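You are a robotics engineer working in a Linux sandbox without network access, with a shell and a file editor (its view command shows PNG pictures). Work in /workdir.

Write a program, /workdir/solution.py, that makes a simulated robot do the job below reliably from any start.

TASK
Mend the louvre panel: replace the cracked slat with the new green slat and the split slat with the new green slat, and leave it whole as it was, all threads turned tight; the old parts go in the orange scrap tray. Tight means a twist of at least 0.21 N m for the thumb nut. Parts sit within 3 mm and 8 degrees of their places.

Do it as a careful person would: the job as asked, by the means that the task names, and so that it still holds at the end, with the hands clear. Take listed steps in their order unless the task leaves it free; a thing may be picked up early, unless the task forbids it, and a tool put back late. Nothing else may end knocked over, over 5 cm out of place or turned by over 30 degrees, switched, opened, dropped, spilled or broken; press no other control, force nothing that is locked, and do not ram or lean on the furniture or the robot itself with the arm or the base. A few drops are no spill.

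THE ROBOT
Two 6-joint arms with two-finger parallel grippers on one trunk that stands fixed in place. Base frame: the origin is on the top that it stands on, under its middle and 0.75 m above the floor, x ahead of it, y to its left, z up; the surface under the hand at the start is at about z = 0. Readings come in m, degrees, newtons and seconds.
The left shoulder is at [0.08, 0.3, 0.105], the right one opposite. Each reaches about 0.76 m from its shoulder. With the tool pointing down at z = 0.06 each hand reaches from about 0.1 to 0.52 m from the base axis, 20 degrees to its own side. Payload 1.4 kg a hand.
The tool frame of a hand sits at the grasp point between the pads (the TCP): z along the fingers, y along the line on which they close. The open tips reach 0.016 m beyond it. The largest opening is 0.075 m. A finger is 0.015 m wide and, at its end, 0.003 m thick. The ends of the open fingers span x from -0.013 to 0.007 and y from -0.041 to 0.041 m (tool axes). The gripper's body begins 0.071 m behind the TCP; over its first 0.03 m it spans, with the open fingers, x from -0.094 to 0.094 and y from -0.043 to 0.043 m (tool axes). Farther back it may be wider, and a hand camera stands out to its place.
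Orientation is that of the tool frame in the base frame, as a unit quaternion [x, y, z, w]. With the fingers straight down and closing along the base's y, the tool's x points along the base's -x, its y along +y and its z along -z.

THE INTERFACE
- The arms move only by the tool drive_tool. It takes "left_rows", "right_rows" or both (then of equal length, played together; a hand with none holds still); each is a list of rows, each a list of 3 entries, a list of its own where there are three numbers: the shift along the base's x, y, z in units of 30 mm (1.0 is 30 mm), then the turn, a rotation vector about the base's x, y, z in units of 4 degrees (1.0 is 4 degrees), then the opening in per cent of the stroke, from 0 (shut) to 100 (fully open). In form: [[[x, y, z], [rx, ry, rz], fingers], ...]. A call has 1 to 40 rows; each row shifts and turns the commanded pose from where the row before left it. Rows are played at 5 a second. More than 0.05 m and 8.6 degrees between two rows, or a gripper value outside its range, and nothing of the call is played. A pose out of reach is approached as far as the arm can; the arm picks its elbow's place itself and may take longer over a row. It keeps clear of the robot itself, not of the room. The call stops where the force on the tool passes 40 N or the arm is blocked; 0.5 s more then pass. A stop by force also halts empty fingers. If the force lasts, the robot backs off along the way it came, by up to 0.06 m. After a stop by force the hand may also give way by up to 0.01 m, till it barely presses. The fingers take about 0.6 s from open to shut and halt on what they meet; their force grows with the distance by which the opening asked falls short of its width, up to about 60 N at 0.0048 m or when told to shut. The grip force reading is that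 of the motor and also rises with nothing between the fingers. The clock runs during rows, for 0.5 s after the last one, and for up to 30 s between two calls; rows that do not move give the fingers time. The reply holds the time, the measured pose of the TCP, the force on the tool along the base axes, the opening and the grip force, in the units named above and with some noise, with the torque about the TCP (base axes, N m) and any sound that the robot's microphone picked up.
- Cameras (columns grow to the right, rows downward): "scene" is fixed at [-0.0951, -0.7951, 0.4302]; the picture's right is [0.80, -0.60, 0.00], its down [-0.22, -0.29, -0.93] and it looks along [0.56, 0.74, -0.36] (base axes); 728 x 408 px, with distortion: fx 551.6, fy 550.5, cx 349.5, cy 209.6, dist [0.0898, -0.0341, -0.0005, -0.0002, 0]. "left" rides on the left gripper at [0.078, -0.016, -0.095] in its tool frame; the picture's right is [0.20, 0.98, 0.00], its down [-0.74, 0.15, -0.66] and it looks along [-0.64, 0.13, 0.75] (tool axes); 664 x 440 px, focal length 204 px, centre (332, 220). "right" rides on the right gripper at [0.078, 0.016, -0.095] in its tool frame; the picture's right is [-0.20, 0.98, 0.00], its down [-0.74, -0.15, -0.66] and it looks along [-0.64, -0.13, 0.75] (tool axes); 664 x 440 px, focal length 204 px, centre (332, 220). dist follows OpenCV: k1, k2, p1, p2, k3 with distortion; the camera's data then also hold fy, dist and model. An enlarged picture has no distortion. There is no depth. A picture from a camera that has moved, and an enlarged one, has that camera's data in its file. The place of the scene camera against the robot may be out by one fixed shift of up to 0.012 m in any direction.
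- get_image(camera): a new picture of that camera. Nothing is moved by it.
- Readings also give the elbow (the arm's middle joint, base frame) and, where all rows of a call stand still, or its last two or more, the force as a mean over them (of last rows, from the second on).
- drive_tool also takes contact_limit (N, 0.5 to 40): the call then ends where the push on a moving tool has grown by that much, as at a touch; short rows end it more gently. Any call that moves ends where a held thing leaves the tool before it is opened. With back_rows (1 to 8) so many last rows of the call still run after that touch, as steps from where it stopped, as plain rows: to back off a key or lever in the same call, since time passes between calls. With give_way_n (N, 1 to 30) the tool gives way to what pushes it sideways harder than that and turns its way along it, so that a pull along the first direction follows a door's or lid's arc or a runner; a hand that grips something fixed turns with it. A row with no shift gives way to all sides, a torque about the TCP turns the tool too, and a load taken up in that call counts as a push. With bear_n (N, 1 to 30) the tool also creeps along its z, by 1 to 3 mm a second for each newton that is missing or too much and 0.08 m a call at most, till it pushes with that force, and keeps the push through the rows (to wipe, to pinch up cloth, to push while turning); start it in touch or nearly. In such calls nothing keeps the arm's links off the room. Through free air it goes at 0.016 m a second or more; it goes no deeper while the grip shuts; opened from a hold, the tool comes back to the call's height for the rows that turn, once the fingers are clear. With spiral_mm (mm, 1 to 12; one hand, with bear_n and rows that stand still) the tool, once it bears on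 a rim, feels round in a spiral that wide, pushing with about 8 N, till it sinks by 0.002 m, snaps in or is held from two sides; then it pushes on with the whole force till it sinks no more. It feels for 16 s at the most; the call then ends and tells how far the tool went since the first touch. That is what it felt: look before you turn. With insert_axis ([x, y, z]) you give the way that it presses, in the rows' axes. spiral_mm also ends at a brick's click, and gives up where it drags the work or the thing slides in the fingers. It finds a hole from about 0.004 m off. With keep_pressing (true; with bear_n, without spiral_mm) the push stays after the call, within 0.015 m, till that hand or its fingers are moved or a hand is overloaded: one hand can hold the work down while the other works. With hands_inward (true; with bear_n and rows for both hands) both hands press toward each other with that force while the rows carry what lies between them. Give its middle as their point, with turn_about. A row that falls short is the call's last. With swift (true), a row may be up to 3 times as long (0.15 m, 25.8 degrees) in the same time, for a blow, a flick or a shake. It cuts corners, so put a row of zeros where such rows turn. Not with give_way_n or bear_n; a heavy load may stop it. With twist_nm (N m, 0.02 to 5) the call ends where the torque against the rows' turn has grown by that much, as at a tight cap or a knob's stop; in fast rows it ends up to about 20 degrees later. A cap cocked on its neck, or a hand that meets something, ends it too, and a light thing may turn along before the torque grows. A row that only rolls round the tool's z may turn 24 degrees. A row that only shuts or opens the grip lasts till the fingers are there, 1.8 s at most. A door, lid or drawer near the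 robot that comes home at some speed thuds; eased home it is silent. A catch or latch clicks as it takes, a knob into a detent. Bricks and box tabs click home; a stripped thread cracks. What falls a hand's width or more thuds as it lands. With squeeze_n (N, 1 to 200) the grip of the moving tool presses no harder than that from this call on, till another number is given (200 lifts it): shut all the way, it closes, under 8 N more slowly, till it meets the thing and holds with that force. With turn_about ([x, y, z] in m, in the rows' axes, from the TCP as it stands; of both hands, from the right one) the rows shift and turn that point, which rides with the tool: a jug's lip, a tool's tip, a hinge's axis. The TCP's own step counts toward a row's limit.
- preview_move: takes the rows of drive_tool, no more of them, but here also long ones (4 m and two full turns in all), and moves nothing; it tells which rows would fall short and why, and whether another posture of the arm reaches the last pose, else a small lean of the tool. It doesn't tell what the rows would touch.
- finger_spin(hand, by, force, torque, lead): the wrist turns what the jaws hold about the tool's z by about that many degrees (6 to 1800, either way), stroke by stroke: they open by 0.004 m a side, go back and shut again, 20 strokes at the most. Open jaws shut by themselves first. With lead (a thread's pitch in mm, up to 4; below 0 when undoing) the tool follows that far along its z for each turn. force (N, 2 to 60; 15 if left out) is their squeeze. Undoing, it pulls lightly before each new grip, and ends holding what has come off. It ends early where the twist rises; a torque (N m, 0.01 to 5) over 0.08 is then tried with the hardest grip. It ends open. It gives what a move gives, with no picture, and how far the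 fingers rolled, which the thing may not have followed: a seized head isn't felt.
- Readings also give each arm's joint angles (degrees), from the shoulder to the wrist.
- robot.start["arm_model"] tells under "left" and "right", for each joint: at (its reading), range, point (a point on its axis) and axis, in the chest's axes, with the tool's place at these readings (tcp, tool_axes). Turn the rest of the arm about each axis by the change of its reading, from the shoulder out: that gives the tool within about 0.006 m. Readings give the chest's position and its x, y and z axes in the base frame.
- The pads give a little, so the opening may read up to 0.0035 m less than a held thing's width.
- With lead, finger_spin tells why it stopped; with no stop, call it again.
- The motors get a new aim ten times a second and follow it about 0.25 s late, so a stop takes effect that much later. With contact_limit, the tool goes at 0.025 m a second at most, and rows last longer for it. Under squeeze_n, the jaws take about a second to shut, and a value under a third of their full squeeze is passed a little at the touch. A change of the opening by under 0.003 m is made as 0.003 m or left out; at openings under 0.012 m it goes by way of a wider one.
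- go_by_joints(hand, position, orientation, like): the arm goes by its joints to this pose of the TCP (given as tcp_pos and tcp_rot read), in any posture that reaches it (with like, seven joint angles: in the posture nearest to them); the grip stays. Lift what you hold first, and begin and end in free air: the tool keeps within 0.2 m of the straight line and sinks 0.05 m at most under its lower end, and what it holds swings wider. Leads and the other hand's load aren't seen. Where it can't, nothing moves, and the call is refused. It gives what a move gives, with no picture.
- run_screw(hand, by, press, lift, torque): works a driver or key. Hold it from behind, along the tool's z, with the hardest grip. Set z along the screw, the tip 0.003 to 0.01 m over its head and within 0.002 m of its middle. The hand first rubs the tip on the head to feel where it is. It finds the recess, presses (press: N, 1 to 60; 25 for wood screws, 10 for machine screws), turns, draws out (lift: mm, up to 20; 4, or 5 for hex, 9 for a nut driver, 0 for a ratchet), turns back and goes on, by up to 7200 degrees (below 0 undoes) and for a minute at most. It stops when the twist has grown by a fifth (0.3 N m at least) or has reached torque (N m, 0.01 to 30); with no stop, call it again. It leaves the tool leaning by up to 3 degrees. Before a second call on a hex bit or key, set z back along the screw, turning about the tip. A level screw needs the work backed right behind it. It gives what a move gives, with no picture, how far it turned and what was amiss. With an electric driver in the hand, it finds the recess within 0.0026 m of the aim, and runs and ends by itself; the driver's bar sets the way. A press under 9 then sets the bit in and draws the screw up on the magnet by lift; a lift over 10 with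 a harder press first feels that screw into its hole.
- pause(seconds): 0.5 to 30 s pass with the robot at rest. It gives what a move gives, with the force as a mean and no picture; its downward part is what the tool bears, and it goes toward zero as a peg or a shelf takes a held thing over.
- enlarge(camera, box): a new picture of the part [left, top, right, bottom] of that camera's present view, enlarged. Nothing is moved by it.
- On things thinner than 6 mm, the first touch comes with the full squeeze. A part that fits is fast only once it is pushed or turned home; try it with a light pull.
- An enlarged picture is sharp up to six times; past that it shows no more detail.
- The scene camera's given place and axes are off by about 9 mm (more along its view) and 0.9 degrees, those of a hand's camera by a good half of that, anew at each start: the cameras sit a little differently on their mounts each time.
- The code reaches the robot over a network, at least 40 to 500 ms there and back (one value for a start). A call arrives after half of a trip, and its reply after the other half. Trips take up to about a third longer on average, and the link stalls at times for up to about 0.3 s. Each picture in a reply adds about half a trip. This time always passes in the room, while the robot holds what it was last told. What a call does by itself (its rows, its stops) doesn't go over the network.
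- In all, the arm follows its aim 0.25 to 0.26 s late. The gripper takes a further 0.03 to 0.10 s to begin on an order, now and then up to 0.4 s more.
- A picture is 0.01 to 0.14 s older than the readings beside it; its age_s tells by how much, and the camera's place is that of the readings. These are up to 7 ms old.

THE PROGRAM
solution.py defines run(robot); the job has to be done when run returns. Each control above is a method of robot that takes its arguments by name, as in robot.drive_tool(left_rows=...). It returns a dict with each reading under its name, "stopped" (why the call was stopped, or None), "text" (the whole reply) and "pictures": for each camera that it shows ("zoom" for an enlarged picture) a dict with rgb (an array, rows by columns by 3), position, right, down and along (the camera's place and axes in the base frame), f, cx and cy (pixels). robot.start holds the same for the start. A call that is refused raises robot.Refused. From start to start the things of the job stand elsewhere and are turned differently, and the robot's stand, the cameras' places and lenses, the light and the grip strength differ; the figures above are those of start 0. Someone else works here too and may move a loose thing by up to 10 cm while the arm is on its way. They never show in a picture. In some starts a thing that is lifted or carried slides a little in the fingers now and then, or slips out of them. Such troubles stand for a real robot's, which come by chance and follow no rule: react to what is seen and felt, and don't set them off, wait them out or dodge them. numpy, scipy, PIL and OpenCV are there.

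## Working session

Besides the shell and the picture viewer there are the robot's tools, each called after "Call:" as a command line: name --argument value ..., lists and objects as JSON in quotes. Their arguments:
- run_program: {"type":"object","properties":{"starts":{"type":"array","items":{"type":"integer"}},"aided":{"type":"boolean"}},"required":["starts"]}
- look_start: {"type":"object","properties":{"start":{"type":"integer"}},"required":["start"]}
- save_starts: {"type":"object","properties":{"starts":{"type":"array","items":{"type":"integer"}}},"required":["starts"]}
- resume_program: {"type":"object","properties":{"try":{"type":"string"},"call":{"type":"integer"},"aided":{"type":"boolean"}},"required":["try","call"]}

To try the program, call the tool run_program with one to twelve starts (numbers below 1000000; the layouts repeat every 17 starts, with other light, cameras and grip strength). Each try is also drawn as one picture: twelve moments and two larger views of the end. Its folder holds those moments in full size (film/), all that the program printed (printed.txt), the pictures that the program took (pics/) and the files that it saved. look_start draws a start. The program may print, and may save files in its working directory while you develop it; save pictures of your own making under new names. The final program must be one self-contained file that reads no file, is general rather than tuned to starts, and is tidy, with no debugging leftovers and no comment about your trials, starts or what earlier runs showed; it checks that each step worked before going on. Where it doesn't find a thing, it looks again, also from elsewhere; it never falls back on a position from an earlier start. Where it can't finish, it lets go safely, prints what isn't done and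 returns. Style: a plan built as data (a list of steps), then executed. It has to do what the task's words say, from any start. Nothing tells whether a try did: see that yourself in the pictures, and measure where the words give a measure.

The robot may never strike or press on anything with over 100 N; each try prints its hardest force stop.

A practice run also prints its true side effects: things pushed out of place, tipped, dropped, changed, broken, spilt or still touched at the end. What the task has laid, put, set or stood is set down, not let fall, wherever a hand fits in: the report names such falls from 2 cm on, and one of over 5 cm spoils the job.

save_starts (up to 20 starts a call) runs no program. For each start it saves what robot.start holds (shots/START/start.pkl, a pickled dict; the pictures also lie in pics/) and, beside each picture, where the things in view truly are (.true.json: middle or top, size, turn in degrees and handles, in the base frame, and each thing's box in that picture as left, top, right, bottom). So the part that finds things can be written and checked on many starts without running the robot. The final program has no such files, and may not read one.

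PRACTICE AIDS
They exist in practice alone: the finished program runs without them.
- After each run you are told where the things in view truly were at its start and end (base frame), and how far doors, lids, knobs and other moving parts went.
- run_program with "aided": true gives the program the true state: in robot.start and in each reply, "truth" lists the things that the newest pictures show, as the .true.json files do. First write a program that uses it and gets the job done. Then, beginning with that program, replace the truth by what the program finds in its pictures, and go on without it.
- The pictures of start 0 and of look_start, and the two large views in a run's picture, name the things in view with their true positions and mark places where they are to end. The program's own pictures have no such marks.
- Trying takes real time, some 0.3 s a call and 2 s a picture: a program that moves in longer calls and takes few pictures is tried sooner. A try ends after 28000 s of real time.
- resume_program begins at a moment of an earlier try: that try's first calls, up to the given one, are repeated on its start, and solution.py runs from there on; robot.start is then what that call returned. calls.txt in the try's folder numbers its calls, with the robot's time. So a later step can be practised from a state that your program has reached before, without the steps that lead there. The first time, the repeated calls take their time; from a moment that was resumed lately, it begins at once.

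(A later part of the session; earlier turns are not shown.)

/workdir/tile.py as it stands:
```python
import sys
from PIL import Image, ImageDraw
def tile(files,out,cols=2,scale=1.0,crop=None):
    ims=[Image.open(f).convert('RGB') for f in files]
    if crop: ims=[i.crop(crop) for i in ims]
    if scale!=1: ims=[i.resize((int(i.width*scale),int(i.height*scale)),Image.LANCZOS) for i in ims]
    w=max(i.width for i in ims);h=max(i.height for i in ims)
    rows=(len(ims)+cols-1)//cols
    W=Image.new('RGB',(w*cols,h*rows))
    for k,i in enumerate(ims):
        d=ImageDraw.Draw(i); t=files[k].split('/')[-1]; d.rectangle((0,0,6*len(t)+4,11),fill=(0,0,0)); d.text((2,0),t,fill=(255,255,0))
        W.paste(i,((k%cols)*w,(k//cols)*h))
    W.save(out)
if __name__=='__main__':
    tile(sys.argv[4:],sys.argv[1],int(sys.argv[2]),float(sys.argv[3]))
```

```bash
cd /workdir; grep -v '^left_\|^chest' runs/003_start5/printed.txt | cut -c1-200 | head -100; python3 tile.py tmp/a.png 2 1 runs/003_start5/pics/0[1-9]*.png
```

```text
start 0.0 [0.3974, -0.2968, 0.12] [ 0.23  1.95 -0.11] [0.7, -0.8, 0.7] [0.0, -0.01, -0.03] 0.0749 [0.4, 26.4, 0.0, 73.4, 82.0, 89.8, 0.4] None ['scene', 'right', 'left']
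((0, 0, 0), (0, 0, 0), 1) 0.8 [0.3974, -0.2968, 0.12] [ 0.23  1.95 -0.11] [-1.0, -0.8, 0.1] [0.03, 0.0, 0.04] 0.0749 [0.4, 26.4, 0.0, 73.4, 82.0, 89.8, 0.4] None []
clock: 0.8
right_tcp_pos: [0.3974, -0.2968, 0.12]
right_tcp_rot: [0.001, 1.0, 0.002, -0.017]
right_ft_force: [-1.0, -0.8, 0.1]
right_mean force: [0.24, -0.1, -0.01]
right_torque: [0.03, 0.0, 0.04]
right_opening: 0.0749
right_grasp_force: 0.1
right_joint angles: [0.4, 26.4, 0.0, 73.4, 82.0, 89.8, 0.4]
right_elbow: [0.197, -0.2989, 0.3411]
right joints allow a turn about the tool's z of: [120.0, -120.0]
((0, 0, 0), (0, 0, 0), 1) 1.6 [0.3974, -0.2968, 0.12] [ 0.23  1.95 -0.11] [0.1, 0.4, 0.2] [0.02, -0.03, 0.0] 0.0749 [0.4, 26.4, 0.0, 73.4, 82.0, 89.8, 0.4] None []
((0, 0, 0), (0, 0, 0), 1) 2.3 [0.3974, -0.2968, 0.12] [ 0.23  1.95 -0.11] [0.3, 0.5, -0.4] [-0.01, -0.03, 0.02] 0.0749 [0.4, 26.4, 0.0, 73.4, 82.0, 89.8, 0.4] None []
((0, 0, 30), (0, 0, 0), 3) 3.5 [0.3966, -0.2969, 0.1447] [ 0.23  1.6  -0.11] [-3.2, 0.7, -1.6] [0.02, 0.01, 0.01] 0.0749 [0.3, 26.8, 0.0, 67.2, 87.7, 89.8, 0.4] None []
clock: 3.5
right_tcp_pos: [0.3966, -0.2969, 0.1447]
right_tcp_rot: [0.001, 1.0, 0.002, -0.014]
right_ft_force: [-3.2, 0.7, -1.6]
right_torque: [0.02, 0.01, 0.01]
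right_opening: 0.0749
right_grasp_force: 0.0
right_joint angles: [0.3, 26.8, 0.0, 67.2, 87.7, 89.8, 0.4]
right_elbow: [0.1989, -0.299, 0.3411]
right hand out of reach, approached as far as the arm can: row 3 (row 3: joint 4 at its end (1 is at the shoulder); short by 0.005 m and 0.0 degrees)
right joints allow a turn about the tool's z of: [120.0, -120.0]
((0, 0, 0), (0, 0, 0), 3) 4.7 [0.3968, -0.2967, 0.1447] [ 0.23  1.6  -0.11] [-0.6, 0.5, -0.4] [-0.05, 0.0, 0.01] 0.0749 [0.4, 26.7, 0.0, 67.2, 87.6, 89.8, 0.4] None []
((0, 0, -30), (0, 0, 0), 3) 5.9 [0.3966, -0.2972, 0.1137] [ 0.23  1.95 -0.11] [2.2, -0.9, 0.8] [-0.03, 0.01, -0.02] 0.0749 [0.3, 26.2, 0.0, 75.1, 80.6, 89.8, 0.4] None []
((0, 0, 30), (0, 0, 0), 3) 7.1 [0.3964, -0.2973, 0.146] [ 0.23  1.38 -0.11] [-1.2, -0.1, -0.9] [0.03, 0.01, -0.02] 0.0749 [0.3, 26.5, 0.0, 67.2, 87.6, 89.8, 0.4] None []
((0, 2, 0), (0, 0, 0), 1) 7.9 [0.3969, -0.2959, 0.1454] [ 0.23  1.38 -0.11] [1.6, -0.2, 0.6] [0.0, 0.01, 0.02] 0.0749 [0.5, 26.6, 0.0, 67.2, 87.6, 89.8, 0.6] None []
((0, 2, 0), (0, 0, 0), 1) 8.8 [0.3967, -0.2938, 0.1455] [ 0.23  1.38 -0.11] [0.2, 0.0, 0.5] [0.0, 0.05, 0.01] 0.0749 [0.8, 26.6, 0.0, 67.2, 87.6, 89.8, 0.9] None []
((0, 2, 0), (0, 0, 0), 1) 9.6 [0.3971, -0.2916, 0.1455] [ 0.23  1.38 -0.11] [-0.3, 0.2, -0.1] [-0.02, 0.0, -0.01] 0.0749 [1.1, 26.7, 0.0, 67.2, 87.6, 89.7, 1.2] None []
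((0, 2, 0), (0, 0, 0), 1) 10.4 [0.3968, -0.2895, 0.1451] [ 0.23  1.49 -0.11] [-1.5, -1.4, -0.2] [-0.05, 0.02, 0.02] 0.0749 [1.4, 26.7, 0.0, 67.2, 87.6, 89.7, 1.5] None []
((0, 2, 0), (0, 0, 0), 1) 11.1 [0.3965, -0.2877, 0.1454] [0.23 1.49 0.  ] [-1.1, -0.3, -0.7] [-0.03, -0.04, 0.02] 0.0749 [1.7, 26.7, 0.0, 67.2, 87.7, 89.7, 1.8] None []
((0, 2, 0), (0, 0, 0), 1) 11.9 [0.3963, -0.2857, 0.1451] [ 0.23  1.49 -0.11] [-1.2, -0.1, -0.6] [0.04, 0.01, 0.01] 0.0749 [2.0, 26.7, 0.0, 67.2, 87.7, 89.7, 2.1] None []
((0, -2, 0), (0, 0, 0), 1) 12.7 [0.3966, -0.287, 0.1461] [ 0.23  1.38 -0.11] [-1.1, -0.4, -0.2] [0.0, -0.02, -0.01] 0.0749 [1.8, 26.7, 0.0, 66.9, 87.8, 89.7, 2.0] None []
((0, -2, 0), (0, 0, 0), 1) 13.5 [0.3969, -0.2879, 0.1459] [ 0.23  1.38 -0.23] [-0.4, 0.2, -0.9] [0.02, 0.0, -0.02] 0.0749 [1.7, 26.7, 0.0, 66.9, 87.8, 89.7, 1.8] None []
((0, -2, 0), (0, 0, 0), 1) 14.3 [0.397, -0.2901, 0.1459] [ 0.23  1.38 -0.23] [-1.1, -0.4, 0.3] [0.02, 0.02, -0.02] 0.0749 [1.4, 26.7, 0.0, 66.9, 87.8, 89.7, 1.5] None []
((0, -2, 0), (0, 0, 0), 1) 15.0 [0.3969, -0.2919, 0.1457] [ 0.23  1.49 -0.23] [-0.8, 0.2, -0.1] [0.01, 0.02, -0.03] 0.0749 [1.1, 26.7, 0.0, 67.0, 87.8, 89.8, 1.3] None []
((0, -2, 0), (0, 0, 0), 1) 15.8 [0.3965, -0.2937, 0.1451] [ 0.23  1.6  -0.23] [0.7, -0.3, 0.2] [0.03, -0.01, 0.02] 0.0749 [0.8, 26.7, 0.0, 67.2, 87.7, 89.8, 1.0] None []
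((0, -2, 0), (0, 0, 0), 1) 16.6 [0.3967, -0.2957, 0.1449] [ 0.23  1.6  -0.23] [-1.2, 0.0, -0.8] [0.0, 0.0, 0.02] 0.0749 [0.5, 26.7, 0.0, 67.2, 87.7, 89.8, 0.7] None []
((0, -2, 0), (0, 0, 0), 1) 17.4 [0.3967, -0.298, 0.145] [ 0.23  1.6  -0.23] [-1.3, 0.3, -1.2] [0.03, -0.01, -0.02] 0.0749 [0.2, 26.7, 0.0, 67.1, 87.7, 89.8, 0.4] None []
((0, -2, 0), (0, 0, 0), 1) 18.1 [0.3967, -0.2999, 0.1451] [ 0.23  1.6  -0.23] [-0.6, -0.2, -0.2] [0.01, -0.01, -0.02] 0.0749 [-0.1, 26.7, 0.0, 67.1, 87.7, 89.8, 0.1] None []
((-2, 0, 0), (0, 0, 0), 1) 18.9 [0.3947, -0.2996, 0.1435] [ 0.23  1.95 -0.23] [1.7, -0.3, 0.8] [0.02, 0.03, -0.02] 0.0749 [-0.1, 26.6, 0.0, 67.8, 87.6, 89.8, 0.1] None []
((-2, 0, 0), (0, 0, 0), 1) 19.7 [0.3929, -0.3006, 0.1435] [ 0.23  1.95 -0.23] [3.0, 1.0, 1.8] [0.01, 0.05, 0.01] 0.0749 [-0.2, 26.0, 0.0, 68.7, 87.2, 89.8, 0.0] None []
((-2, 0, 0), (0, 0, 0), 1) 20.5 [0.3919, -0.2993, 0.1434] [ 0.23  1.83 -0.11] [3.3, 1.2, 1.2] [-0.01, 0.04, -0.02] 0.0749 [0.0, 25.6, 0.0, 69.3, 87.0, 89.8, 0.0] None []
((-2, 0, 0), (0, 0, 0), 1) 21.3 [0.3892, -0.3004, 0.1434] [ 0.23  1.95 -0.23] [3.2, -0.1, 1.7] [-0.03, 0.01, -0.04] 0.0749 [-0.2, 25.1, 0.0, 70.0, 86.8, 89.8, 0.0] None []
((-2, 0, 0), (0, 0, 0), 1) 22.1 [0.3873, -0.2999, 0.1441] [ 0.23  1.95 -0.23] [1.7, 0.3, 0.6] [0.04, -0.01, 0.01] 0.0749 [-0.1, 24.5, 0.0, 70.6, 86.8, 89.8, 0.0] None []
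((-2, 0, 0), (0, 0, 0), 1) 22.8 [0.3848, -0.3001, 0.1443] [ 0.23  1.95 -0.23] [2.6, -0.1, 1.7] [0.01, 0.0, 0.01] 0.0749 [-0.1, 24.0, 0.0, 71.4, 86.5, 89.8, 0.0] None []
((2, 0, 0), (0, 0, 0), 1) 23.6 [0.3859, -0.3001, 0.145] [ 0.23  1.6  -0.11] [-1.5, -0.2, -0.8] [0.01, -0.01, -0.01] 0.0749 [-0.1, 24.0, 0.0, 71.1, 86.5, 89.8, 0.0] None []
((2, 0, 0), (0, 0, 0), 1) 24.4 [0.3879, -0.3005, 0.1454] [ 0.23  1.38 -0.23] [-1.1, 0.6, 0.2] [0.02, 0.01, -0.03] 0.0749 [-0.2, 24.3, 0.0, 70.6, 86.5, 89.8, 0.0] None []
((2, 0, 0), (0, 0, 0), 1) 25.2 [0.3901, -0.3002, 0.1446] [ 0.23  1.49 -0.11] [-0.9, 0.8, -0.3] [-0.04, -0.04, -0.05] 0.0749 [-0.1, 25.0, 0.0, 69.8, 86.8, 89.8, 0.0] None []
((2, 0, 0), (0, 0, 0), 1) 26.0 [0.3918, -0.3006, 0.1454] [ 0.23  1.49 -0.23] [-3.4, 0.6, -0.7] [0.03, -0.04, -0.03] 0.0749 [-0.2, 25.4, 0.0, 69.0, 87.1, 89.8, 0.0] None []
((2, 0, 0), (0, 0, 0), 1) 26.8 [0.3941, -0.3, 0.1449] [ 0.23  1.38 -0.11] [-1.7, -0.5, -1.3] [0.0, 0.0, -0.01] 0.0749 [-0.1, 25.9, 0.0, 68.4, 87.2, 89.8, 0.0] None []
((2, 0, 0), (0, 0, 0), 1) 27.5 [0.3958, -0.3003, 0.1451] [ 0.23  1.38 -0.23] [0.0, -1.2, 0.7] [-0.02, 0.03, -0.01] 0.0749 [-0.2, 26.4, 0.0, 67.6, 87.4, 89.8, 0.0] None []
((2, 0, 0), (0, 0, 0), 1) 28.3 [0.3975, -0.2999, 0.1445] [ 0.23  1.49 -0.11] [-1.0, -0.8, -0.9] [0.06, -0.01, 0.02] 0.0749 [-0.1, 26.9, 0.0, 67.0, 87.6, 89.8, 0.0] None []
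((2, 0, 0), (0, 0, 0), 1) 29.1 [0.3995, -0.3004, 0.1447] [ 0.23  1.49 -0.11] [-2.2, -0.2, -1.0] [-0.02, -0.03, 0.01] 0.0749 [-0.1, 27.4, 0.0, 66.3, 87.8, 89.8, 0.0] None []
((0, 0, -2), (0, 0, 0), 1) 29.9 [0.4007, -0.3, 0.1438] [ 0.23  1.38 -0.11] [-0.6, -0.1, -0.2] [-0.05, 0.03, -0.01] 0.0749 [-0.1, 27.5, 0.0, 66.2, 87.7, 89.8, 0.0] None []
((0, 0, -2), (0, 0, 0), 1) 30.7 [0.4005, -0.3002, 0.1421] [ 0.23  1.49 -0.11] [-0.6, -0.7, -1.2] [0.03, -0.01, -0.03] 0.0749 [-0.1, 27.5, 0.0, 66.6, 87.3, 89.8, 0.0] None []
((0, 0, -2), (0, 0, 0), 1) 31.4 [0.4006, -0.3, 0.1387] [ 0.23  1.6  -0.11] [0.7, 0.7, -0.3] [0.0, 0.03, 0.03] 0.0749 [-0.1, 27.5, 0.0, 67.5, 86.7, 89.8, 0.0] None []
((0, 0, -2), (0, 0, 0), 1) 32.2 [0.4011, -0.3001, 0.1373] [ 0.23  1.49 -0.11] [2.6, 0.7, 1.5] [0.04, 0.02, -0.02] 0.0749 [-0.1, 27.5, 0.0, 67.8, 86.2, 89.8, -0.1] None []
((0, 0, -2), (0, 0, 0), 1) 33.0 [0.4011, -0.3001, 0.1349] [0.23 1.6  0.  ] [0.6, 0.8, 0.8] [0.01, 0.03, 0.06] 0.0749 [-0.1, 27.5, 0.0, 68.3, 85.7, 89.8, -0.1] None []
((0, 0, -2), (0, 0, 0), 1) 33.8 [0.4013, -0.3006, 0.1333] [ 0.23  1.6  -0.11] [2.9, -0.1, 1.2] [0.01, 0.03, -0.03] 0.0749 [-0.2, 27.5, 0.0, 68.7, 85.4, 89.8, -0.1] None []
((0, 0, 2), (0, 0, 0), 1) 34.6 [0.4005, -0.3003, 0.1336] [ 0.23  1.83 -0.11] [1.0, 0.5, -0.1] [0.0, 0.03, -0.02] 0.0749 [-0.1, 27.5, 0.0, 68.7, 85.6, 89.8, -0.1] None []
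((0, 0, 2), (0, 0, 0), 1) 35.4 [0.401, -0.3002, 0.1367] [ 0.23  1.49 -0.11] [-0.1, 0.5, 0.1] [-0.01, 0.01, -0.01] 0.0749 [-0.1, 27.5, 0.0, 67.9, 86.1, 89.8, -0.1] None []
((0, 0, 2), (0, 0, 0), 1) 36.1 [0.4007, -0.3005, 0.1382] [ 0.23  1.6  -0.11] [-0.4, -0.9, -0.6] [0.04, -0.01, -0.04] 0.0749 [-0.2, 27.5, 0.0, 67.5, 86.5, 89.8, -0.1] None []
((0, 0, 2), (0, 0, 0), 1) 36.9 [0.4004, -0.3003, 0.14] [ 0.23  1.6  -0.11] [-1.3, 0.8, -0.4] [-0.03, -0.01, 0.03] 0.0749 [-0.1, 27.5, 0.0, 67.1, 86.9, 89.8, -0.1] None []
((0, 0, 2), (0, 0, 0), 1) 37.7 [0.401, -0.3004, 0.1433] [ 0.23  1.49 -0.11] [-1.5, -0.7, -0.3] [0.04, -0.02, 0.01] 0.0749 [-0.2, 27.6, 0.0, 66.3, 87.6, 89.8, -0.1] None []
((0, 0, 2), (0, 0, 0), 1) 38.5 [0.4006, -0.2999, 0.1436] [0.23 1.49 0.  ] [-3.2, 0.4, -1.7] [-0.03, 0.0, 0.03] 0.0749 [-0.1, 27.6, 0.0, 66.2, 87.7, 89.8, -0.1] None []
((0, 0, 2), (0, 0, 0), 1) 39.3 [0.3997, -0.3001, 0.1449] [ 0.23  1.6  -0.11] [-1.2, 0.7, -0.7] [0.0, -0.01, -0.02] 0.0749 [-0.1, 27.6, 0.0, 66.0, 88.1, 89.8, -0.1] None []
((0, 0, 2), (0, 0, 0), 1) 40.0 [0.3997, -0.3003, 0.1449] [ 0.23  1.6  -0.11] [-1.0, 0.4, -0.9] [-0.03, -0.01, -0.02] 0.0749 [-0.2, 27.6, 0.0, 66.0, 88.0, 89.8, -0.1] None []
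((0, 0, 0), (1, 0, 0), 1) 40.8 [0.4004, -0.3004, 0.1443] [1.03 1.49 0.  ] [1.6, 0.8, 0.9] [-0.01, 0.01, 0.01] 0.0749 [-0.5, 27.6, 0.0, 66.1, 87.8, 89.0, -0.4] None []
((0, 0, 0), (1, 0, 0), 1) 41.6 [0.3998, -0.3003, 0.1436] [ 1.83  1.6  -0.11] [-1.0, 0.2, -0.4] [-0.02, 0.01, -0.02] 0.0749 [-0.8, 27.5, 0.0, 66.4, 87.8, 88.3, -0.8] None []
((0, 0, 0), (1, 0, 0), 1) 42.4 [0.3998, -0.3, 0.1437] [ 2.98  1.6  -0.11] [0.1, -0.2, -0.6] [0.02, -0.01, 0.01] 0.0749 [-1.3, 27.5, 0.0, 66.4, 87.8, 87.0, -1.2] None []
((0, 0, 0), (1, 0, 0), 1) 43.2 [0.3999, -0.3002, 0.1439] [ 3.67  1.49 -0.23] [0.4, 1.1, 0.3] [0.02, -0.03, 0.01] 0.0749 [-1.6, 27.5, 0.0, 66.4, 87.7, 86.3, -1.5] None []
((0, 0, 0), (-1, 0, 0), 1) 44.0 [0.4, -0.3012, 0.1441] [ 3.21  1.26 -0.23] [0.9, -0.5, 0.5] [-0.02, 0.0, 0.0] 0.0749 [-1.5, 27.3, 0.0, 66.5, 87.5, 86.9, -1.3] None []
((0, 0, 0), (-1, 0, 0), 1) 44.8 [0.4003, -0.3015, 0.1444] [ 2.29  1.15 -0.23] [0.5, -0.1, 0.4] [0.01, -0.01, 0.01] 0.0749 [-1.2, 27.3, 0.0, 66.5, 87.5, 87.7, -1.0] None []
((0, 0, 0), (-1, 0, 0), 1) 45.5 [0.3995, -0.3013, 0.1455] [ 1.49  1.26 -0.23] [-1.0, 0.1, -0.5] [0.04, -0.04, 0.01] 0.0749 [-0.9, 27.3, 0.0, 66.1, 87.9, 88.5, -0.6] None []
((0, 0, 0), (-1, 0, 0), 1) 46.5 [0.4, -0.3008, 0.1448] [ 0.34  1.26 -0.11] [-2.3, 0.4, -3.0] [0.01, 0.0, 0.05] 0.0749 [-0.3, 27.3, 0.0, 66.4, 87.6, 89.7, -0.2] None []
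((0, 0, 0), (-1, 0, 0), 1) 47.3 [0.3998, -0.3008, 0.1452] [-0.46  1.26  0.  ] [-1.5, -0.5, -0.5] [-0.01, 0.01, 0.02] 0.0749 [0.0, 27.2, 0.0, 66.3, 87.7, 90.4, 0.0] None []
((0, 0, 0), (-1, 0, 0), 1) 48.0 [0.3997, -0.301, 0.1451] [-1.83  1.37  0.11] [-2.9, -0.6, -1.1] [0.01, -0.01, 0.0] 0.0749 [0.6, 27.3, 0.0, 66.3, 87.8, 91.8, 0.5] None []
((0, 0, 0), (0, 0, 1), 1) 48.9 [0.4, -0.3009, 0.1453] [-1.6   1.15  0.69] [2.4, -0.5, 0.5] [-0.03, 0.01, -0.02] 0.0749 [0.6, 27.2, 0.0, 66.3, 87.7, 91.6, -0.1] None []
((0, 0, 0), (0, 0, 1), 1) 49.7 [0.4, -0.3011, 0.1452] [-1.6   1.26  1.37] [-0.5, -0.2, -0.1] [-0.04, -0.02, 0.01] 0.0749 [0.7, 27.3, 0.0, 66.3, 87.7, 91.7, -0.7] None []
((0, 0, 0), (0, 0, 1), 1) 50.5 [0.3998, -0.3014, 0.145] [-1.6   1.37  2.63] [-3.5, -0.2, -1.3] [0.01, 0.01, 0.02] 0.0749 [0.8, 27.3, 0.0, 66.3, 87.8, 91.7, -1.8] None []
((0, 0, 0), (0, 0, 1), 1) 51.3 [0.4001, -0.3026, 0.1454] [-1.61  1.26  3.21] [2.3, 0.0, 0.5] [-0.01, 0.02, -0.03] 0.0749 [0.7, 27.2, 0.0, 66.3, 87.7, 91.7, -2.5] None []
((0, 0, 0), (0, 0, -1), 1) 52.1 [0.3999, -0.3016, 0.145] [-1.61  1.38  2.98] [-1.0, 1.1, 0.4] [0.01, -0.03, 0.01] 0.0749 [0.8, 27.3, 0.0, 66.3, 87.7, 91.7, -2.2] None []
((0, 0, 0), (0, 0, -1), 1) 52.8 [0.3998, -0.3012, 0.145] [-1.6   1.37  1.83] [-0.6, -0.3, -0.8] [0.04, -0.01, 0.0] 0.0749 [0.7, 27.3, 0.0, 66.3, 87.7, 91.6, -1.1] None []
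((0, 0, 0), (0, 0, -1), 1) 53.6 [0.3998, -0.3012, 0.145] [-1.6   1.26  1.03] [-0.5, -0.1, -0.9] [-0.01, 0.0, 0.01] 0.0749 [0.6, 27.3, 0.0, 66.3, 87.7, 91.7, -0.4] None []
((0, 0, 0), (0, 0, -1), 1) 54.4 [0.3999, -0.3009, 0.1452] [-1.72  1.26  0.34] [0.0, -0.8, -0.4] [0.03, -0.02, -0.01] 0.0749 [0.6, 27.3, 0.0, 66.3, 87.7, 91.7, 0.3] None []
((0, 0, 0), (0, 0, -1), 1) 55.2 [0.4, -0.3004, 0.1452] [-1.72  1.26 -1.03] [0.2, 1.0, 0.3] [0.01, 0.03, 0.02] 0.0749 [0.5, 27.3, 0.0, 66.3, 87.7, 91.7, 1.5] None []
((0, 0, 0), (0, 0, -1), 1) 56.0 [0.3997, -0.2999, 0.1451] [-1.72  1.26 -1.72] [0.3, 0.5, 0.2] [0.01, -0.02, 0.02] 0.0749 [0.5, 27.3, 0.0, 66.3, 87.7, 91.7, 2.2] None []
{'stopped': None, 'text': 'right hand would fall short: row 1 (row 1: joint 4 at its end (1 is at the shoulder); short by 0.24 m and 0.0 degrees; no clear posture reaches the last pose from here; it d
clock: 57.6
right_tcp_pos: [0.3998, -0.2999, 0.1451]
right_tcp_rot: [0.015, 1.0, -0.015, -0.011]
right_ft_force: [0.5, 0.9, 0.3]
right_mean force: [-0.08, 0.16, -0.11]
right_torque: [0.03, 0.0, 0.01]
right_opening: 0.0749
```

View /workdir/tmp/a.png

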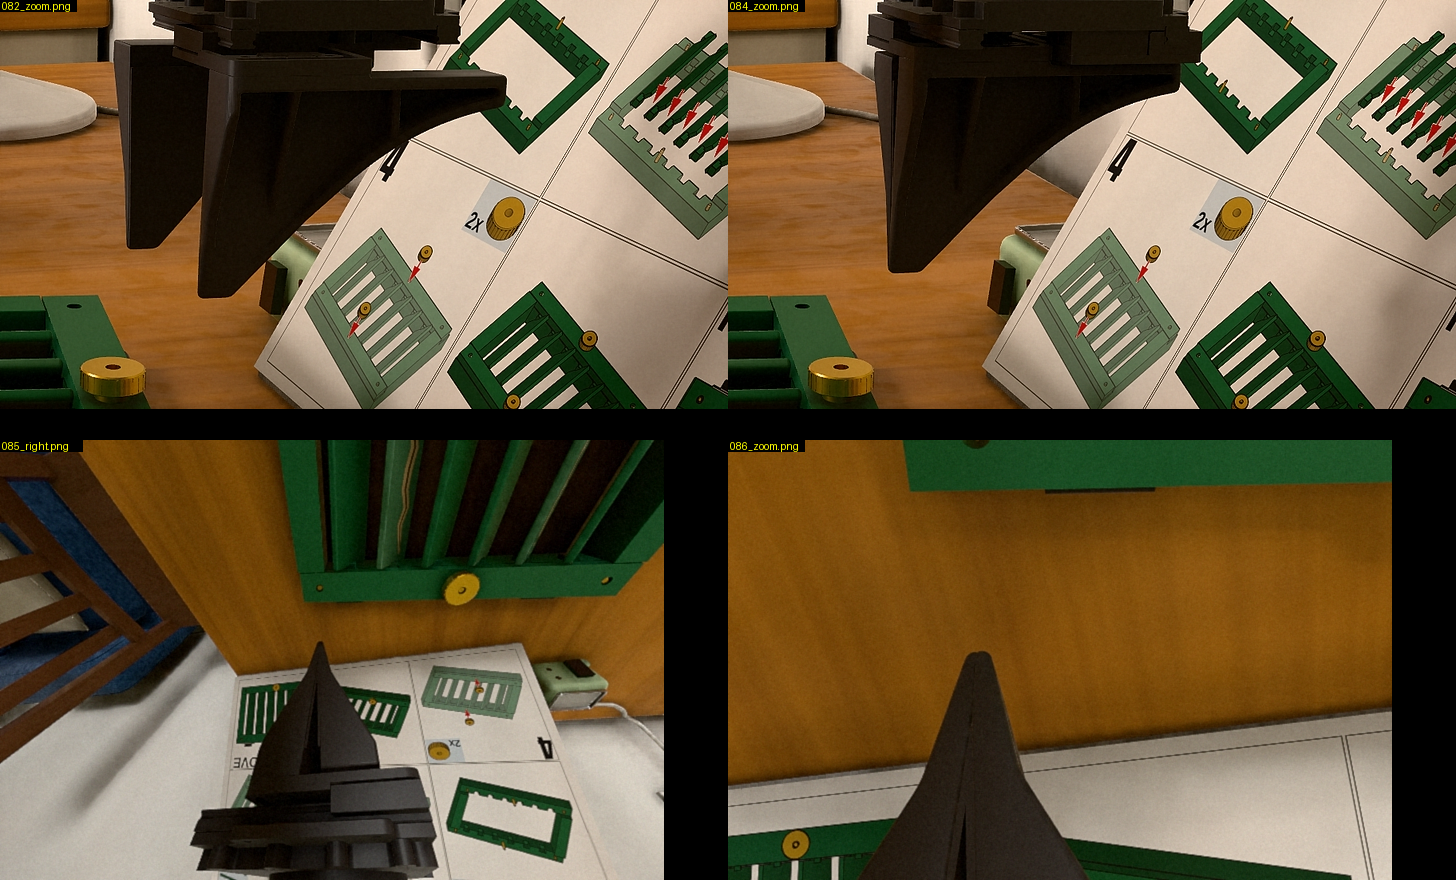

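```bash
cd /workdir; cat > topview.py <<'EOF'
import numpy as np, cv2, pickle, sys
def top(p,z=0,res=0.002):
    xs=np.arange(0.75,-0.2,-res); ys=np.arange(0.75,-0.7,-res)
    X,Y=np.meshgrid(xs,ys,indexing='ij')
    P=np.stack([X,Y,X*0+z],-1)-p['position']
    c=P@np.array([p['right'],p['down'],p['along']]).T
    x=c[...,0]/c[...,2];y=c[...,1]/c[...,2]
    r2=x*x+y*y
    d=p.get('dist',[0]*5); k=1+d[0]*r2+d[1]*r2*r2
    u=p['f']*x*k+p['cx'];v=p.get('fy',p['f'])*y*k+p['cy']
    u[(c[...,2]<0)|(r2>1.5)]=-1
    im=cv2.remap(p['rgb'],u.astype('f4'),v.astype('f4'),cv2.INTER_LINEAR)[...,::-1].copy()
    for a in np.arange(-.7,.8,.1):
        j=int(round((0.75-a)/res)); cv2.line(im,(j,0),(j,2000),(255,255,255),1); cv2.line(im,(0,j),(2000,j),(255,255,255),1)
        cv2.putText(im,'%.1f'%a,(j,12),0,0.4,(0,255,255)); cv2.putText(im,'%.1f'%a,(0,j),0,0.4,(0,255,255))
    return im
ims=[top(pickle.load(open(f'shots/{s}/start.pkl','rb'))['pictures']['scene']) for s in (8,10,14,1,6,13)]
cv2.imwrite('tmp/a.png',np.vstack([np.hstack(ims[i:i+2]) for i in (0,2,4)]))
EOF
python3 topview.py
```

```text
(no output)
```

View /workdir/tmp/a.png

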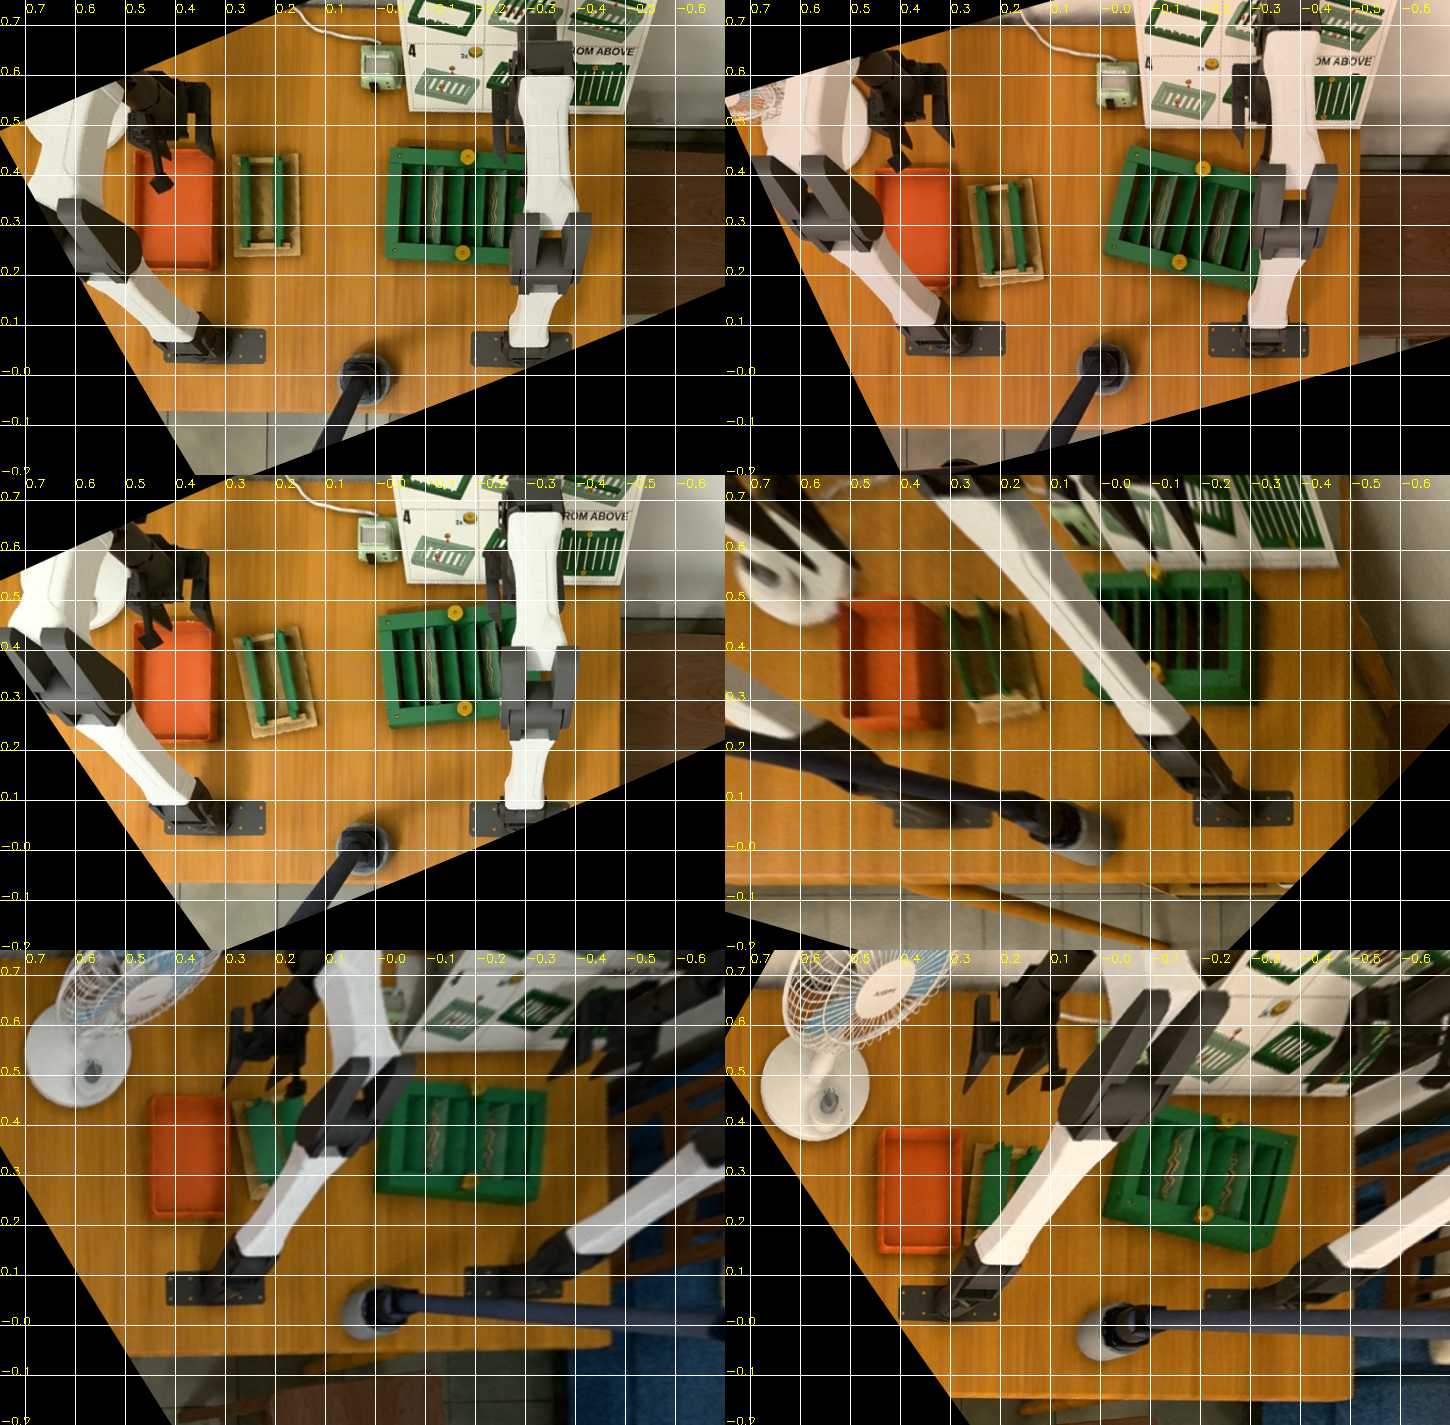

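```bash
cd /workdir; df -h . | tail -1; ls runs/003_start5/pics | head -20; mkdir -p dev; cat > dev/base.py <<'EOF'
import numpy as np, pickle, cv2
np.set_printoptions(precision=4,suppress=True,linewidth=170)
from scipy.spatial.transform import Rotation as Rot
def rv(v): return Rot.from_rotvec(v).as_matrix()
DOWN=np.diag([-1.,1,-1])
def pose(p,yaw=0,roll=0,pitch=0):
    T=np.eye(4);T[:3,3]=p
    T[:3,:3]=rv([0,0,np.radians(yaw)])@rv([np.radians(roll),0,0])@rv([0,np.radians(pitch),0])@DOWN
    return T
class Bot:
    def __init__(s,robot):
        s.robot=robot; s.r=dict(robot.start); s.g={h:100*s.r[h+'_opening']/0.075 for h in('left','right')}
        for h in s.g:
            s.g[h]=0 if s.r[h+'_grasp_force']>10 else min(100,s.g[h])
        s.n=0
    def upd(s,r):
        s.r.update({k:v for k,v in r.items() if k!='pictures'}); return r
    def T(s,h):
        T=np.eye(4);T[:3,3]=s.r[h+'_tcp_pos'];T[:3,:3]=Rot.from_quat(s.r[h+'_tcp_rot']).as_matrix();return T
    def step(s,h,G,speed=20,hold=0,**k):
        T=s.T(h); d=(G[:3,3]-T[:3,3])*1000; w=np.degrees(Rot.from_matrix(G[:3,:3]@T[:3,:3].T).as_rotvec())
        n=int(min(40-hold,max(1,np.ceil(np.linalg.norm(d)/speed),np.ceil(np.linalg.norm(w)/6))))
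        rows=[[list(d/30/n),list(w/4/n),s.g[h]]]*n+[[[0,0,0],[0,0,0],s.g[h]]]*hold
        r=s.upd(s.robot.drive_tool(**{h+'_rows':rows},**k))
        for l in r['text'].split('\n'):
            if 'out of reach' in l or 'stop' in l: print('   !',l[:200])
        return r
    def err(s,h,G):
        T=s.T(h); return np.linalg.norm(G[:3,3]-T[:3,3])*1000,np.degrees(Rot.from_matrix(G[:3,:3]@T[:3,:3].T).magnitude())
    def move(s,h,G,tol=3,n=3,**k):
        for i in range(n):
            r=s.step(h,G,**k); e=s.err(h,G)
            if r['stopped'] or (e[0]<tol and e[1]<tol*.5): break
        return r
    def grip(s,h,w,**k):
        s.g[h]=float(np.clip(100*w/0.075,0,100))
        return s.upd(s.robot.drive_tool(**{h+'_rows':[[[0,0,0],[0,0,0],s.g[h]]]*2},**k))
    def shot(s,h,box=None,tag=''):
        r=s.robot.get_image(camera=h) if box is None else s.robot.enlarge(camera=h,box=box)
        p=dict(r['pictures'][h if box is None else 'zoom']); p['cam']=h; p['tag']=tag; p['truth']=r.get('truth')
        p['read']={k:v for k,v in s.r.items() if k not in('pictures','text')}
        q=dict(p); q['png']=cv2.imencode('.png',q.pop('rgb')[...,::-1])[1].tobytes()
        pickle.dump(q,open('shot%03d.pkl'%s.n,'wb')); s.n+=1
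        return p
EOF
cat > dev/e1.py <<'EOF'
def run(robot):
    b=Bot(robot); h='right'
    fr=[t for t in robot.start['truth'] if 'frame' in t['name']][0]
    c=np.array(fr['centre']); a=fr['yaw']+90
    for w in (0.075,0.05,0.03,0.012):
        b.grip(h,w); b.shot(h,tag='finger'); b.shot(h,[240,150,440,283],tag='finger')
    b.grip(h,0.075)
    L=[((0,-.05,.14),0,0,0),((-.03,0,.16),0,0,0),((-.03,0,.2),0,0,0),((-.09,0,.15),0,0,0),((-.09,0,.10),0,0,0),((0,0,.10),0,0,0),((.085,0,.10),0,0,0),((.085,0,.085),30,0,0),
       ((.085,0,.10),60,0,0),((.085,0,.10),90,0,0),((0,0,.14),90,0,0),((-.09,0,.10),90,0,0),((-.09,0,.10),45,0,0),((-.02,0,.14),0,20,0),((0,.06,.12),0,40,0),((0,.05,.08),0,40,0),
       ((0,-.07,.08),0,40,0),((0,-.07,.14),0,40,-15),((0,.1,.14),0,40,-15),((-.03,.1,.16),0,0,0),((-.03,0,.16),-30,0,0),((-.03,-.1,.16),0,-10,0),((0,0,.16),0,0,-20),((-.05,0,.14),0,0,15)]
    for d,yaw,roll,pitch in L:
        p=c*[1,1,0]+rv([0,0,np.radians(a)])@np.array(d)
        G=pose(p,yaw+a,roll,pitch); b.move(h,G); b.upd(robot.pause(seconds=0.5))
        print(d,yaw,roll,pitch,np.round(b.err(h,G),2),b.r['right_joint angles'],b.r['right_mean force'])
        b.shot(h,tag='frame')
EOF
cat dev/base.py dev/e1.py > solution.py
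```

```text
/dev/vda        252G  1.5G   80G   2% /
000_left.json
000_left.png
000_right.json
000_right.png
000_scene.json
000_scene.png
082_zoom.json
082_zoom.png
084_zoom.json
084_zoom.png
085_right.json
085_right.png
086_zoom.json
086_zoom.png
```

Call:
run_program --starts '[5,0]' --aided true

```text
start 5: the program ran to its end; ended at 82 s after 92 calls; force stops 0; side effects: none; picture: runs/004_start5/film.png
truly, at the start (base frame, m): green louvre frame middle [0.33, -0.169, 0.025], turned -99.0 degrees; green slat middle [0.341, -0.07, 0.021], turned -99.0 degrees; green slat middle [0.33, 0.225, 0.03], turned -91.0 degrees; green slat middle [0.328, -0.149, 0.021], turned -99.0 degrees; green slat middle [0.321, -0.188, 0.021], turned -99.0 degrees; green slat middle [0.329, 0.163, 0.03], turned -91.0 degrees; green slat middle [0.308, -0.267, 0.021], turned -99.0 degrees; cover strip middle [0.236, -0.154, 0.032], turned -99.0 degrees; cover strip middle [0.413, -0.183, 0.032], turned -99.0 degrees; thumb nut middle [0.236, -0.154, 0.044], turned -99.0 degrees; thumb nut middle [0.413, -0.183, 0.044], turned -99.0 degrees; cracked slat middle [0.334, -0.109, 0.021], turned -99.0 degrees; split slat middle [0.315, -0.228, 0.021], turned -99.0 degrees; orange scrap tray top [0.333, 0.362, 0.004], turned -88.0 degrees; orange scrap tray middle [0.333, 0.362, 0.015], turned -88.0 degrees; slat rest middle [0.33, 0.194, 0.012], turned -91.0 degrees
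truly, at the end (base frame, m): green louvre frame middle [0.33, -0.171, 0.025], turned -99.0 degrees; green slat middle [0.34, -0.071, 0.021], turned -99.0 degrees; green slat middle [0.33, 0.225, 0.03], turned -91.0 degrees; green slat middle [0.327, -0.15, 0.021], turned -99.0 degrees; green slat middle [0.321, -0.19, 0.021], turned -99.0 degrees; green slat middle [0.329, 0.163, 0.03], turned -91.0 degrees; green slat middle [0.308, -0.268, 0.021], turned -99.0 degrees; cover strip middle [0.235, -0.155, 0.032], turned -99.0 degrees; cover strip middle [0.413, -0.184, 0.032], turned -99.0 degrees; thumb nut middle [0.235, -0.155, 0.044], turned -99.0 degrees; thumb nut middle [0.413, -0.184, 0.044], turned -99.0 degrees; cracked slat middle [0.334, -0.11, 0.021], turned -99.0 degrees; split slat middle [0.315, -0.229, 0.021], turned -99.0 degrees; orange scrap tray top [0.333, 0.362, 0.004], turned -88.0 degrees; orange scrap tray middle [0.333, 0.362, 0.015], turned -88.0 degrees; slat rest middle [0.33, 0.194, 0.012], turned -91.0 degrees
; short by 0.011 m and 0.0 degrees)
(-0.03, 0, 0.2) 0 0 0 [22.73  0.42] [24.4, 9.2, 0.0, 82.7, 87.8, 89.9, 33.4] [-0.51, -0.5, -0.64]
(-0.09, 0, 0.15) 0 0 0 [0.77 0.35] [31.7, -1.6, 0.0, 100.6, 81.1, 90.2, 40.6] [0.07, -0.04, 0.31]
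(-0.09, 0, 0.1) 0 0 0 [1.97 0.48] [31.8, -1.6, 0.0, 111.5, 69.9, 90.2, 40.7] [-0.19, 0.31, 0.48]
(0, 0, 0.1) 0 0 0 [1.82 0.26] [21.8, 14.4, 0.0, 94.4, 71.3, 90.2, 30.9] [-0.21, 0.18, -0.14]
(0.085, 0, 0.1) 0 0 0 [0.82 0.42] [15.6, 32.0, 0.0, 69.0, 78.9, 90.3, 24.6] [-1.46, -0.09, -0.5]
(0.085, 0, 0.085) 30 0 0 [1.27 0.82] [18.4, 34.0, 0.0, 69.4, 77.2, 89.7, -2.2] [0.93, 0.16, 0.4]
(0.085, 0, 0.1) 60 0 0 [0.93 0.45] [21.8, 31.4, 0.0, 70.0, 78.5, 89.9, -29.6] [1.12, 0.47, 0.11]
(0.085, 0, 0.1) 90 0 0 [1.54 0.53] [23.9, 28.0, 0.0, 75.0, 77.3, 90.1, -56.7] [-0.17, -0.05, -0.11]
(0, 0, 0.14) 90 0 0 [2.79 0.56] [32.1, 12.4, 0.0, 87.3, 79.9, 89.9, -49.1] [0.43, 0.08, 0.79]
(-0.09, 0, 0.1) 90 0 0 [1.14 0.29] [45.3, -1.2, 0.0, 111.3, 69.7, 89.9, -35.9] [-0.19, -0.31, 0.14]
(-0.09, 0, 0.1) 45 0 0 [0.57 0.47] [38.4, 1.5, 0.0, 108.9, 69.9, 90.4, 2.3] [-0.43, -0.35, -0.15]
(-0.02, 0, 0.14) 0 20 0 [1.25 0.34] [13.9, 2.5, 0.0, 101.2, 68.6, 71.7, 23.9] [-0.12, 0.04, -0.42]
(0, 0.06, 0.12) 0 40 0 [2.72 0.77] [14.1, 5.2, 0.0, 109.7, 46.1, 54.1, 29.7] [-0.13, -0.22, 0.58]
(0, 0.05, 0.08) 0 40 0 [0.92 0.21] [12.7, 7.5, 0.0, 116.9, 38.5, 53.2, 27.5] [0.34, 0.18, 0.36]
(0, -0.07, 0.08) 0 40 0 [2.78 0.93] [-9.9, 7.7, 0.0, 116.3, 57.3, 49.1, -1.3] [-0.5, 0.66, 0.0]
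(0, -0.07, 0.14) 0 40 -15 [0.45 0.43] [-11.1, -10.7, 0.0, 119.5, 53.2, 51.1, 9.9] [-0.17, -0.23, -0.11]
(0, 0.1, 0.14) 0 40 -15 [2.02 0.28] [24.2, -4.7, 0.0, 117.0, 31.0, 67.7, 46.2] [-0.47, -0.19, -0.79]
(-0.03, 0.1, 0.16) 0 0 0 [1.2  1.09] [36.9, 23.8, 0.0, 67.6, 87.7, 89.5, 45.8] [-0.74, -0.85, -0.46]
(-0.03, 0, 0.16) -30 0 0 [2.49 0.39] [21.9, 6.1, 0.0, 90.4, 83.9, 90.1, 60.7] [0.17, 0.11, -0.23]
(-0.03, -0.1, 0.16) 0 -10 0 [1.68 0.39] [12.0, 3.1, 0.0, 94.1, 86.3, 99.0, 21.5] [0.05, 0.27, 0.06]
(0, 0, 0.16) 0 0 -20 [2.28 0.06] [27.3, -1.1, 0.0, 97.3, 67.4, 101.7, 34.7] [0.8, 0.51, 0.45]
   ! right hand out of reach, approached as far as the arm can: row 6 (row 6: joint 4 at its end (1 is at the shoulder); short by 0.004 m and 3.0 degrees)
   ! right hand out of reach, approached as far as the arm can: row 1 (row 1: joint 4 at its end (1 is at the shoulder); short by 0.003 m and 3.0 degrees)
(-0.05, 0, 0.14) 0 0 15 [2.06 2.9 ] [22.8, 14.4, 0.0, 88.2, 87.6, 83.4, 31.1] [-0.32, 0.36, 0.21]

start 0: the program ran to its end; ended at 83 s after 96 calls; force stops 0; side effects: none; picture: runs/004_start0/film.png
truly, at the start (base frame, m): green louvre frame middle [0.359, -0.162, 0.025], turned -83.0 degrees; green slat middle [0.342, -0.063, 0.021], turned -83.0 degrees; green slat middle [0.333, 0.21, 0.03], turned -104.0 degrees; green slat middle [0.352, -0.143, 0.021], turned -83.0 degrees; green slat middle [0.356, -0.182, 0.021], turned -83.0 degrees; green slat middle [0.318, 0.15, 0.03], turned -104.0 degrees; green slat middle [0.366, -0.262, 0.021], turned -83.0 degrees; cover strip middle [0.265, -0.173, 0.032], turned -83.0 degrees; cover strip middle [0.443, -0.152, 0.032], turned -83.0 degrees; thumb nut middle [0.265, -0.173, 0.044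], turned -83.0 degrees; thumb nut middle [0.443, -0.152, 0.044], turned -83.0 degrees; cracked slat middle [0.347, -0.103, 0.021], turned -83.0 degrees; split slat middle [0.361, -0.222, 0.021], turned -83.0 degrees; orange scrap tray top [0.326, 0.365, 0.004], turned -92.0 degrees; orange scrap tray middle [0.326, 0.365, 0.015], turned -92.0 degrees; slat rest middle [0.326, 0.18, 0.012], turned -104.0 degrees
truly, at the end (base frame, m): green louvre frame middle [0.359, -0.162, 0.025], turned -83.0 degrees; green slat middle [0.342, -0.063, 0.021], turned -83.0 degrees; green slat middle [0.333, 0.21, 0.03], turned -104.0 degrees; green slat middle [0.352, -0.143, 0.021], turned -83.0 degrees; green slat middle [0.356, -0.182, 0.021], turned -83.0 degrees; green slat middle [0.318, 0.15, 0.03], turned -104.0 degrees; green slat middle [0.366, -0.262, 0.021], turned -83.0 degrees; cover strip middle [0.265, -0.173, 0.032], turned -83.0 degrees; cover strip middle [0.443, -0.152, 0.032], turned -83.0 degrees; thumb nut middle [0.265, -0.173, 0.044], turned -83.0 degrees; thumb nut middle [0.443, -0.152, 0.044], turned -83.0 degrees; cracked slat middle [0.347, -0.103, 0.021], turned -83.0 degrees; split slat middle [0.361, -0.222, 0.021], turned -83.0 degrees; orange scrap tray top [0.326, 0.365, 0.004], turned -92.0 degrees; orange scrap tray middle [0.326, 0.365, 0.015], turned -92.0 degrees; slat rest middle [0.326, 0.18, 0.012], turned -104.0 degrees
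1, 45.0, 0.0, 47.6, 87.4, 90.1, 13.1] [0.89, 0.31, 0.09]
(0.085, 0, 0.085) 30 0 0 [1.45 0.2 ] [22.7, 43.8, 0.0, 53.5, 82.8, 90.0, -14.6] [-0.28, -0.28, -0.56]
(0.085, 0, 0.1) 60 0 0 [2.26 0.11] [25.1, 41.3, 0.0, 53.6, 85.1, 89.9, -41.9] [1.58, 0.41, 0.55]
(0.085, 0, 0.1) 90 0 0 [1.27 0.46] [26.7, 35.3, 0.0, 63.7, 81.1, 89.6, -70.3] [0.05, -0.26, -0.12]
(0, 0, 0.14) 90 0 0 [0.68 0.68] [31.8, 15.9, 0.0, 83.0, 80.7, 90.0, -65.7] [1.18, 0.66, 0.36]
(-0.09, 0, 0.1) 90 0 0 [1.69 0.16] [40.1, -0.9, 0.0, 111.1, 69.7, 89.9, -56.9] [1.11, 0.35, 0.5]
(-0.09, 0, 0.1) 45 0 0 [0.26 0.24] [34.4, 3.5, 0.0, 106.8, 69.8, 90.2, -17.8] [-0.76, -0.04, -0.22]
(-0.02, 0, 0.14) 0 20 0 [0.95 0.06] [14.3, 14.2, 0.0, 87.3, 75.9, 70.2, 7.8] [-0.58, -0.41, -0.01]
(0, 0.06, 0.12) 0 40 0 [1.6  0.45] [15.7, 18.5, 0.0, 93.5, 61.0, 50.5, 11.4] [0.56, -0.15, 0.1]
(0, 0.05, 0.08) 0 40 0 [2.34 0.46] [14.2, 19.7, 0.0, 100.3, 53.4, 50.4, 9.5] [0.08, 0.33, 0.45]
(0, -0.07, 0.08) 0 40 0 [2.55 0.22] [-5.0, 25.2, 0.0, 93.5, 71.3, 50.8, -15.6] [-0.88, 0.26, -0.04]
(0, -0.07, 0.14) 0 40 -15 [2.88 0.77] [-7.2, 10.1, 0.0, 98.6, 64.6, 48.4, -6.7] [1.04, -0.19, 0.14]
(0, 0.1, 0.14) 0 40 -15 [3.   0.55] [23.0, 3.1, 0.0, 108.2, 38.6, 58.4, 30.6] [-0.18, -0.23, 0.26]
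   ! right hand out of reach, approached as far as the arm can: row 1 (row 1: joint 4 at its end (1 is at the shoulder); short by 0.003 m and 2.0 degrees)
   ! right hand out of reach, approached as far as the arm can: row 1 (row 1: joint 4 at its end (1 is at the shoulder); short by 0.005 m and 2.0 degrees)
(-0.03, 0.1, 0.16) 0 0 0 [2.89 1.24] [38.0, 25.7, 0.0, 65.3, 88.0, 89.3, 31.1] [-0.53, -0.4, -0.29]
(-0.03, 0, 0.16) -30 0 0 [1.57 0.43] [20.7, 13.4, 0.0, 81.7, 85.0, 90.0, 43.3] [0.87, 0.52, 0.38]
(-0.03, -0.1, 0.16) 0 -10 0 [1.26 0.04] [11.9, 13.2, 0.0, 82.3, 85.4, 100.0, 5.0] [0.5, 0.39, 0.38]
(0, 0, 0.16) 0 0 -20 [1.64 0.35] [25.6, 4.6, 0.0, 92.0, 64.7, 96.2, 17.4] [0.05, -0.2, -0.45]
   ! right hand out of reach, approached as far as the arm can: row 5 (row 5: joint 4 at its end (1 is at the shoulder); short by 0.003 m and 3.0 degrees)
   ! right hand out of reach, approached as far as the arm can: row 1 (row 1: joint 4 at its end (1 is at the shoulder); short by 0.004 m and 4.0 degrees)
   ! right hand out of reach, approached as far as the arm can: row 1 (row 1: joint 4 at its end (1 is at the shoulder); short by 0.004 m and 4.0 degrees)
(-0.05, 0, 0.14) 0 0 15 [9.62 8.45] [23.8, 19.1, 0.0, 79.3, 87.8, 88.1, 16.7] [0.05, 0.18, 0.11]
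```

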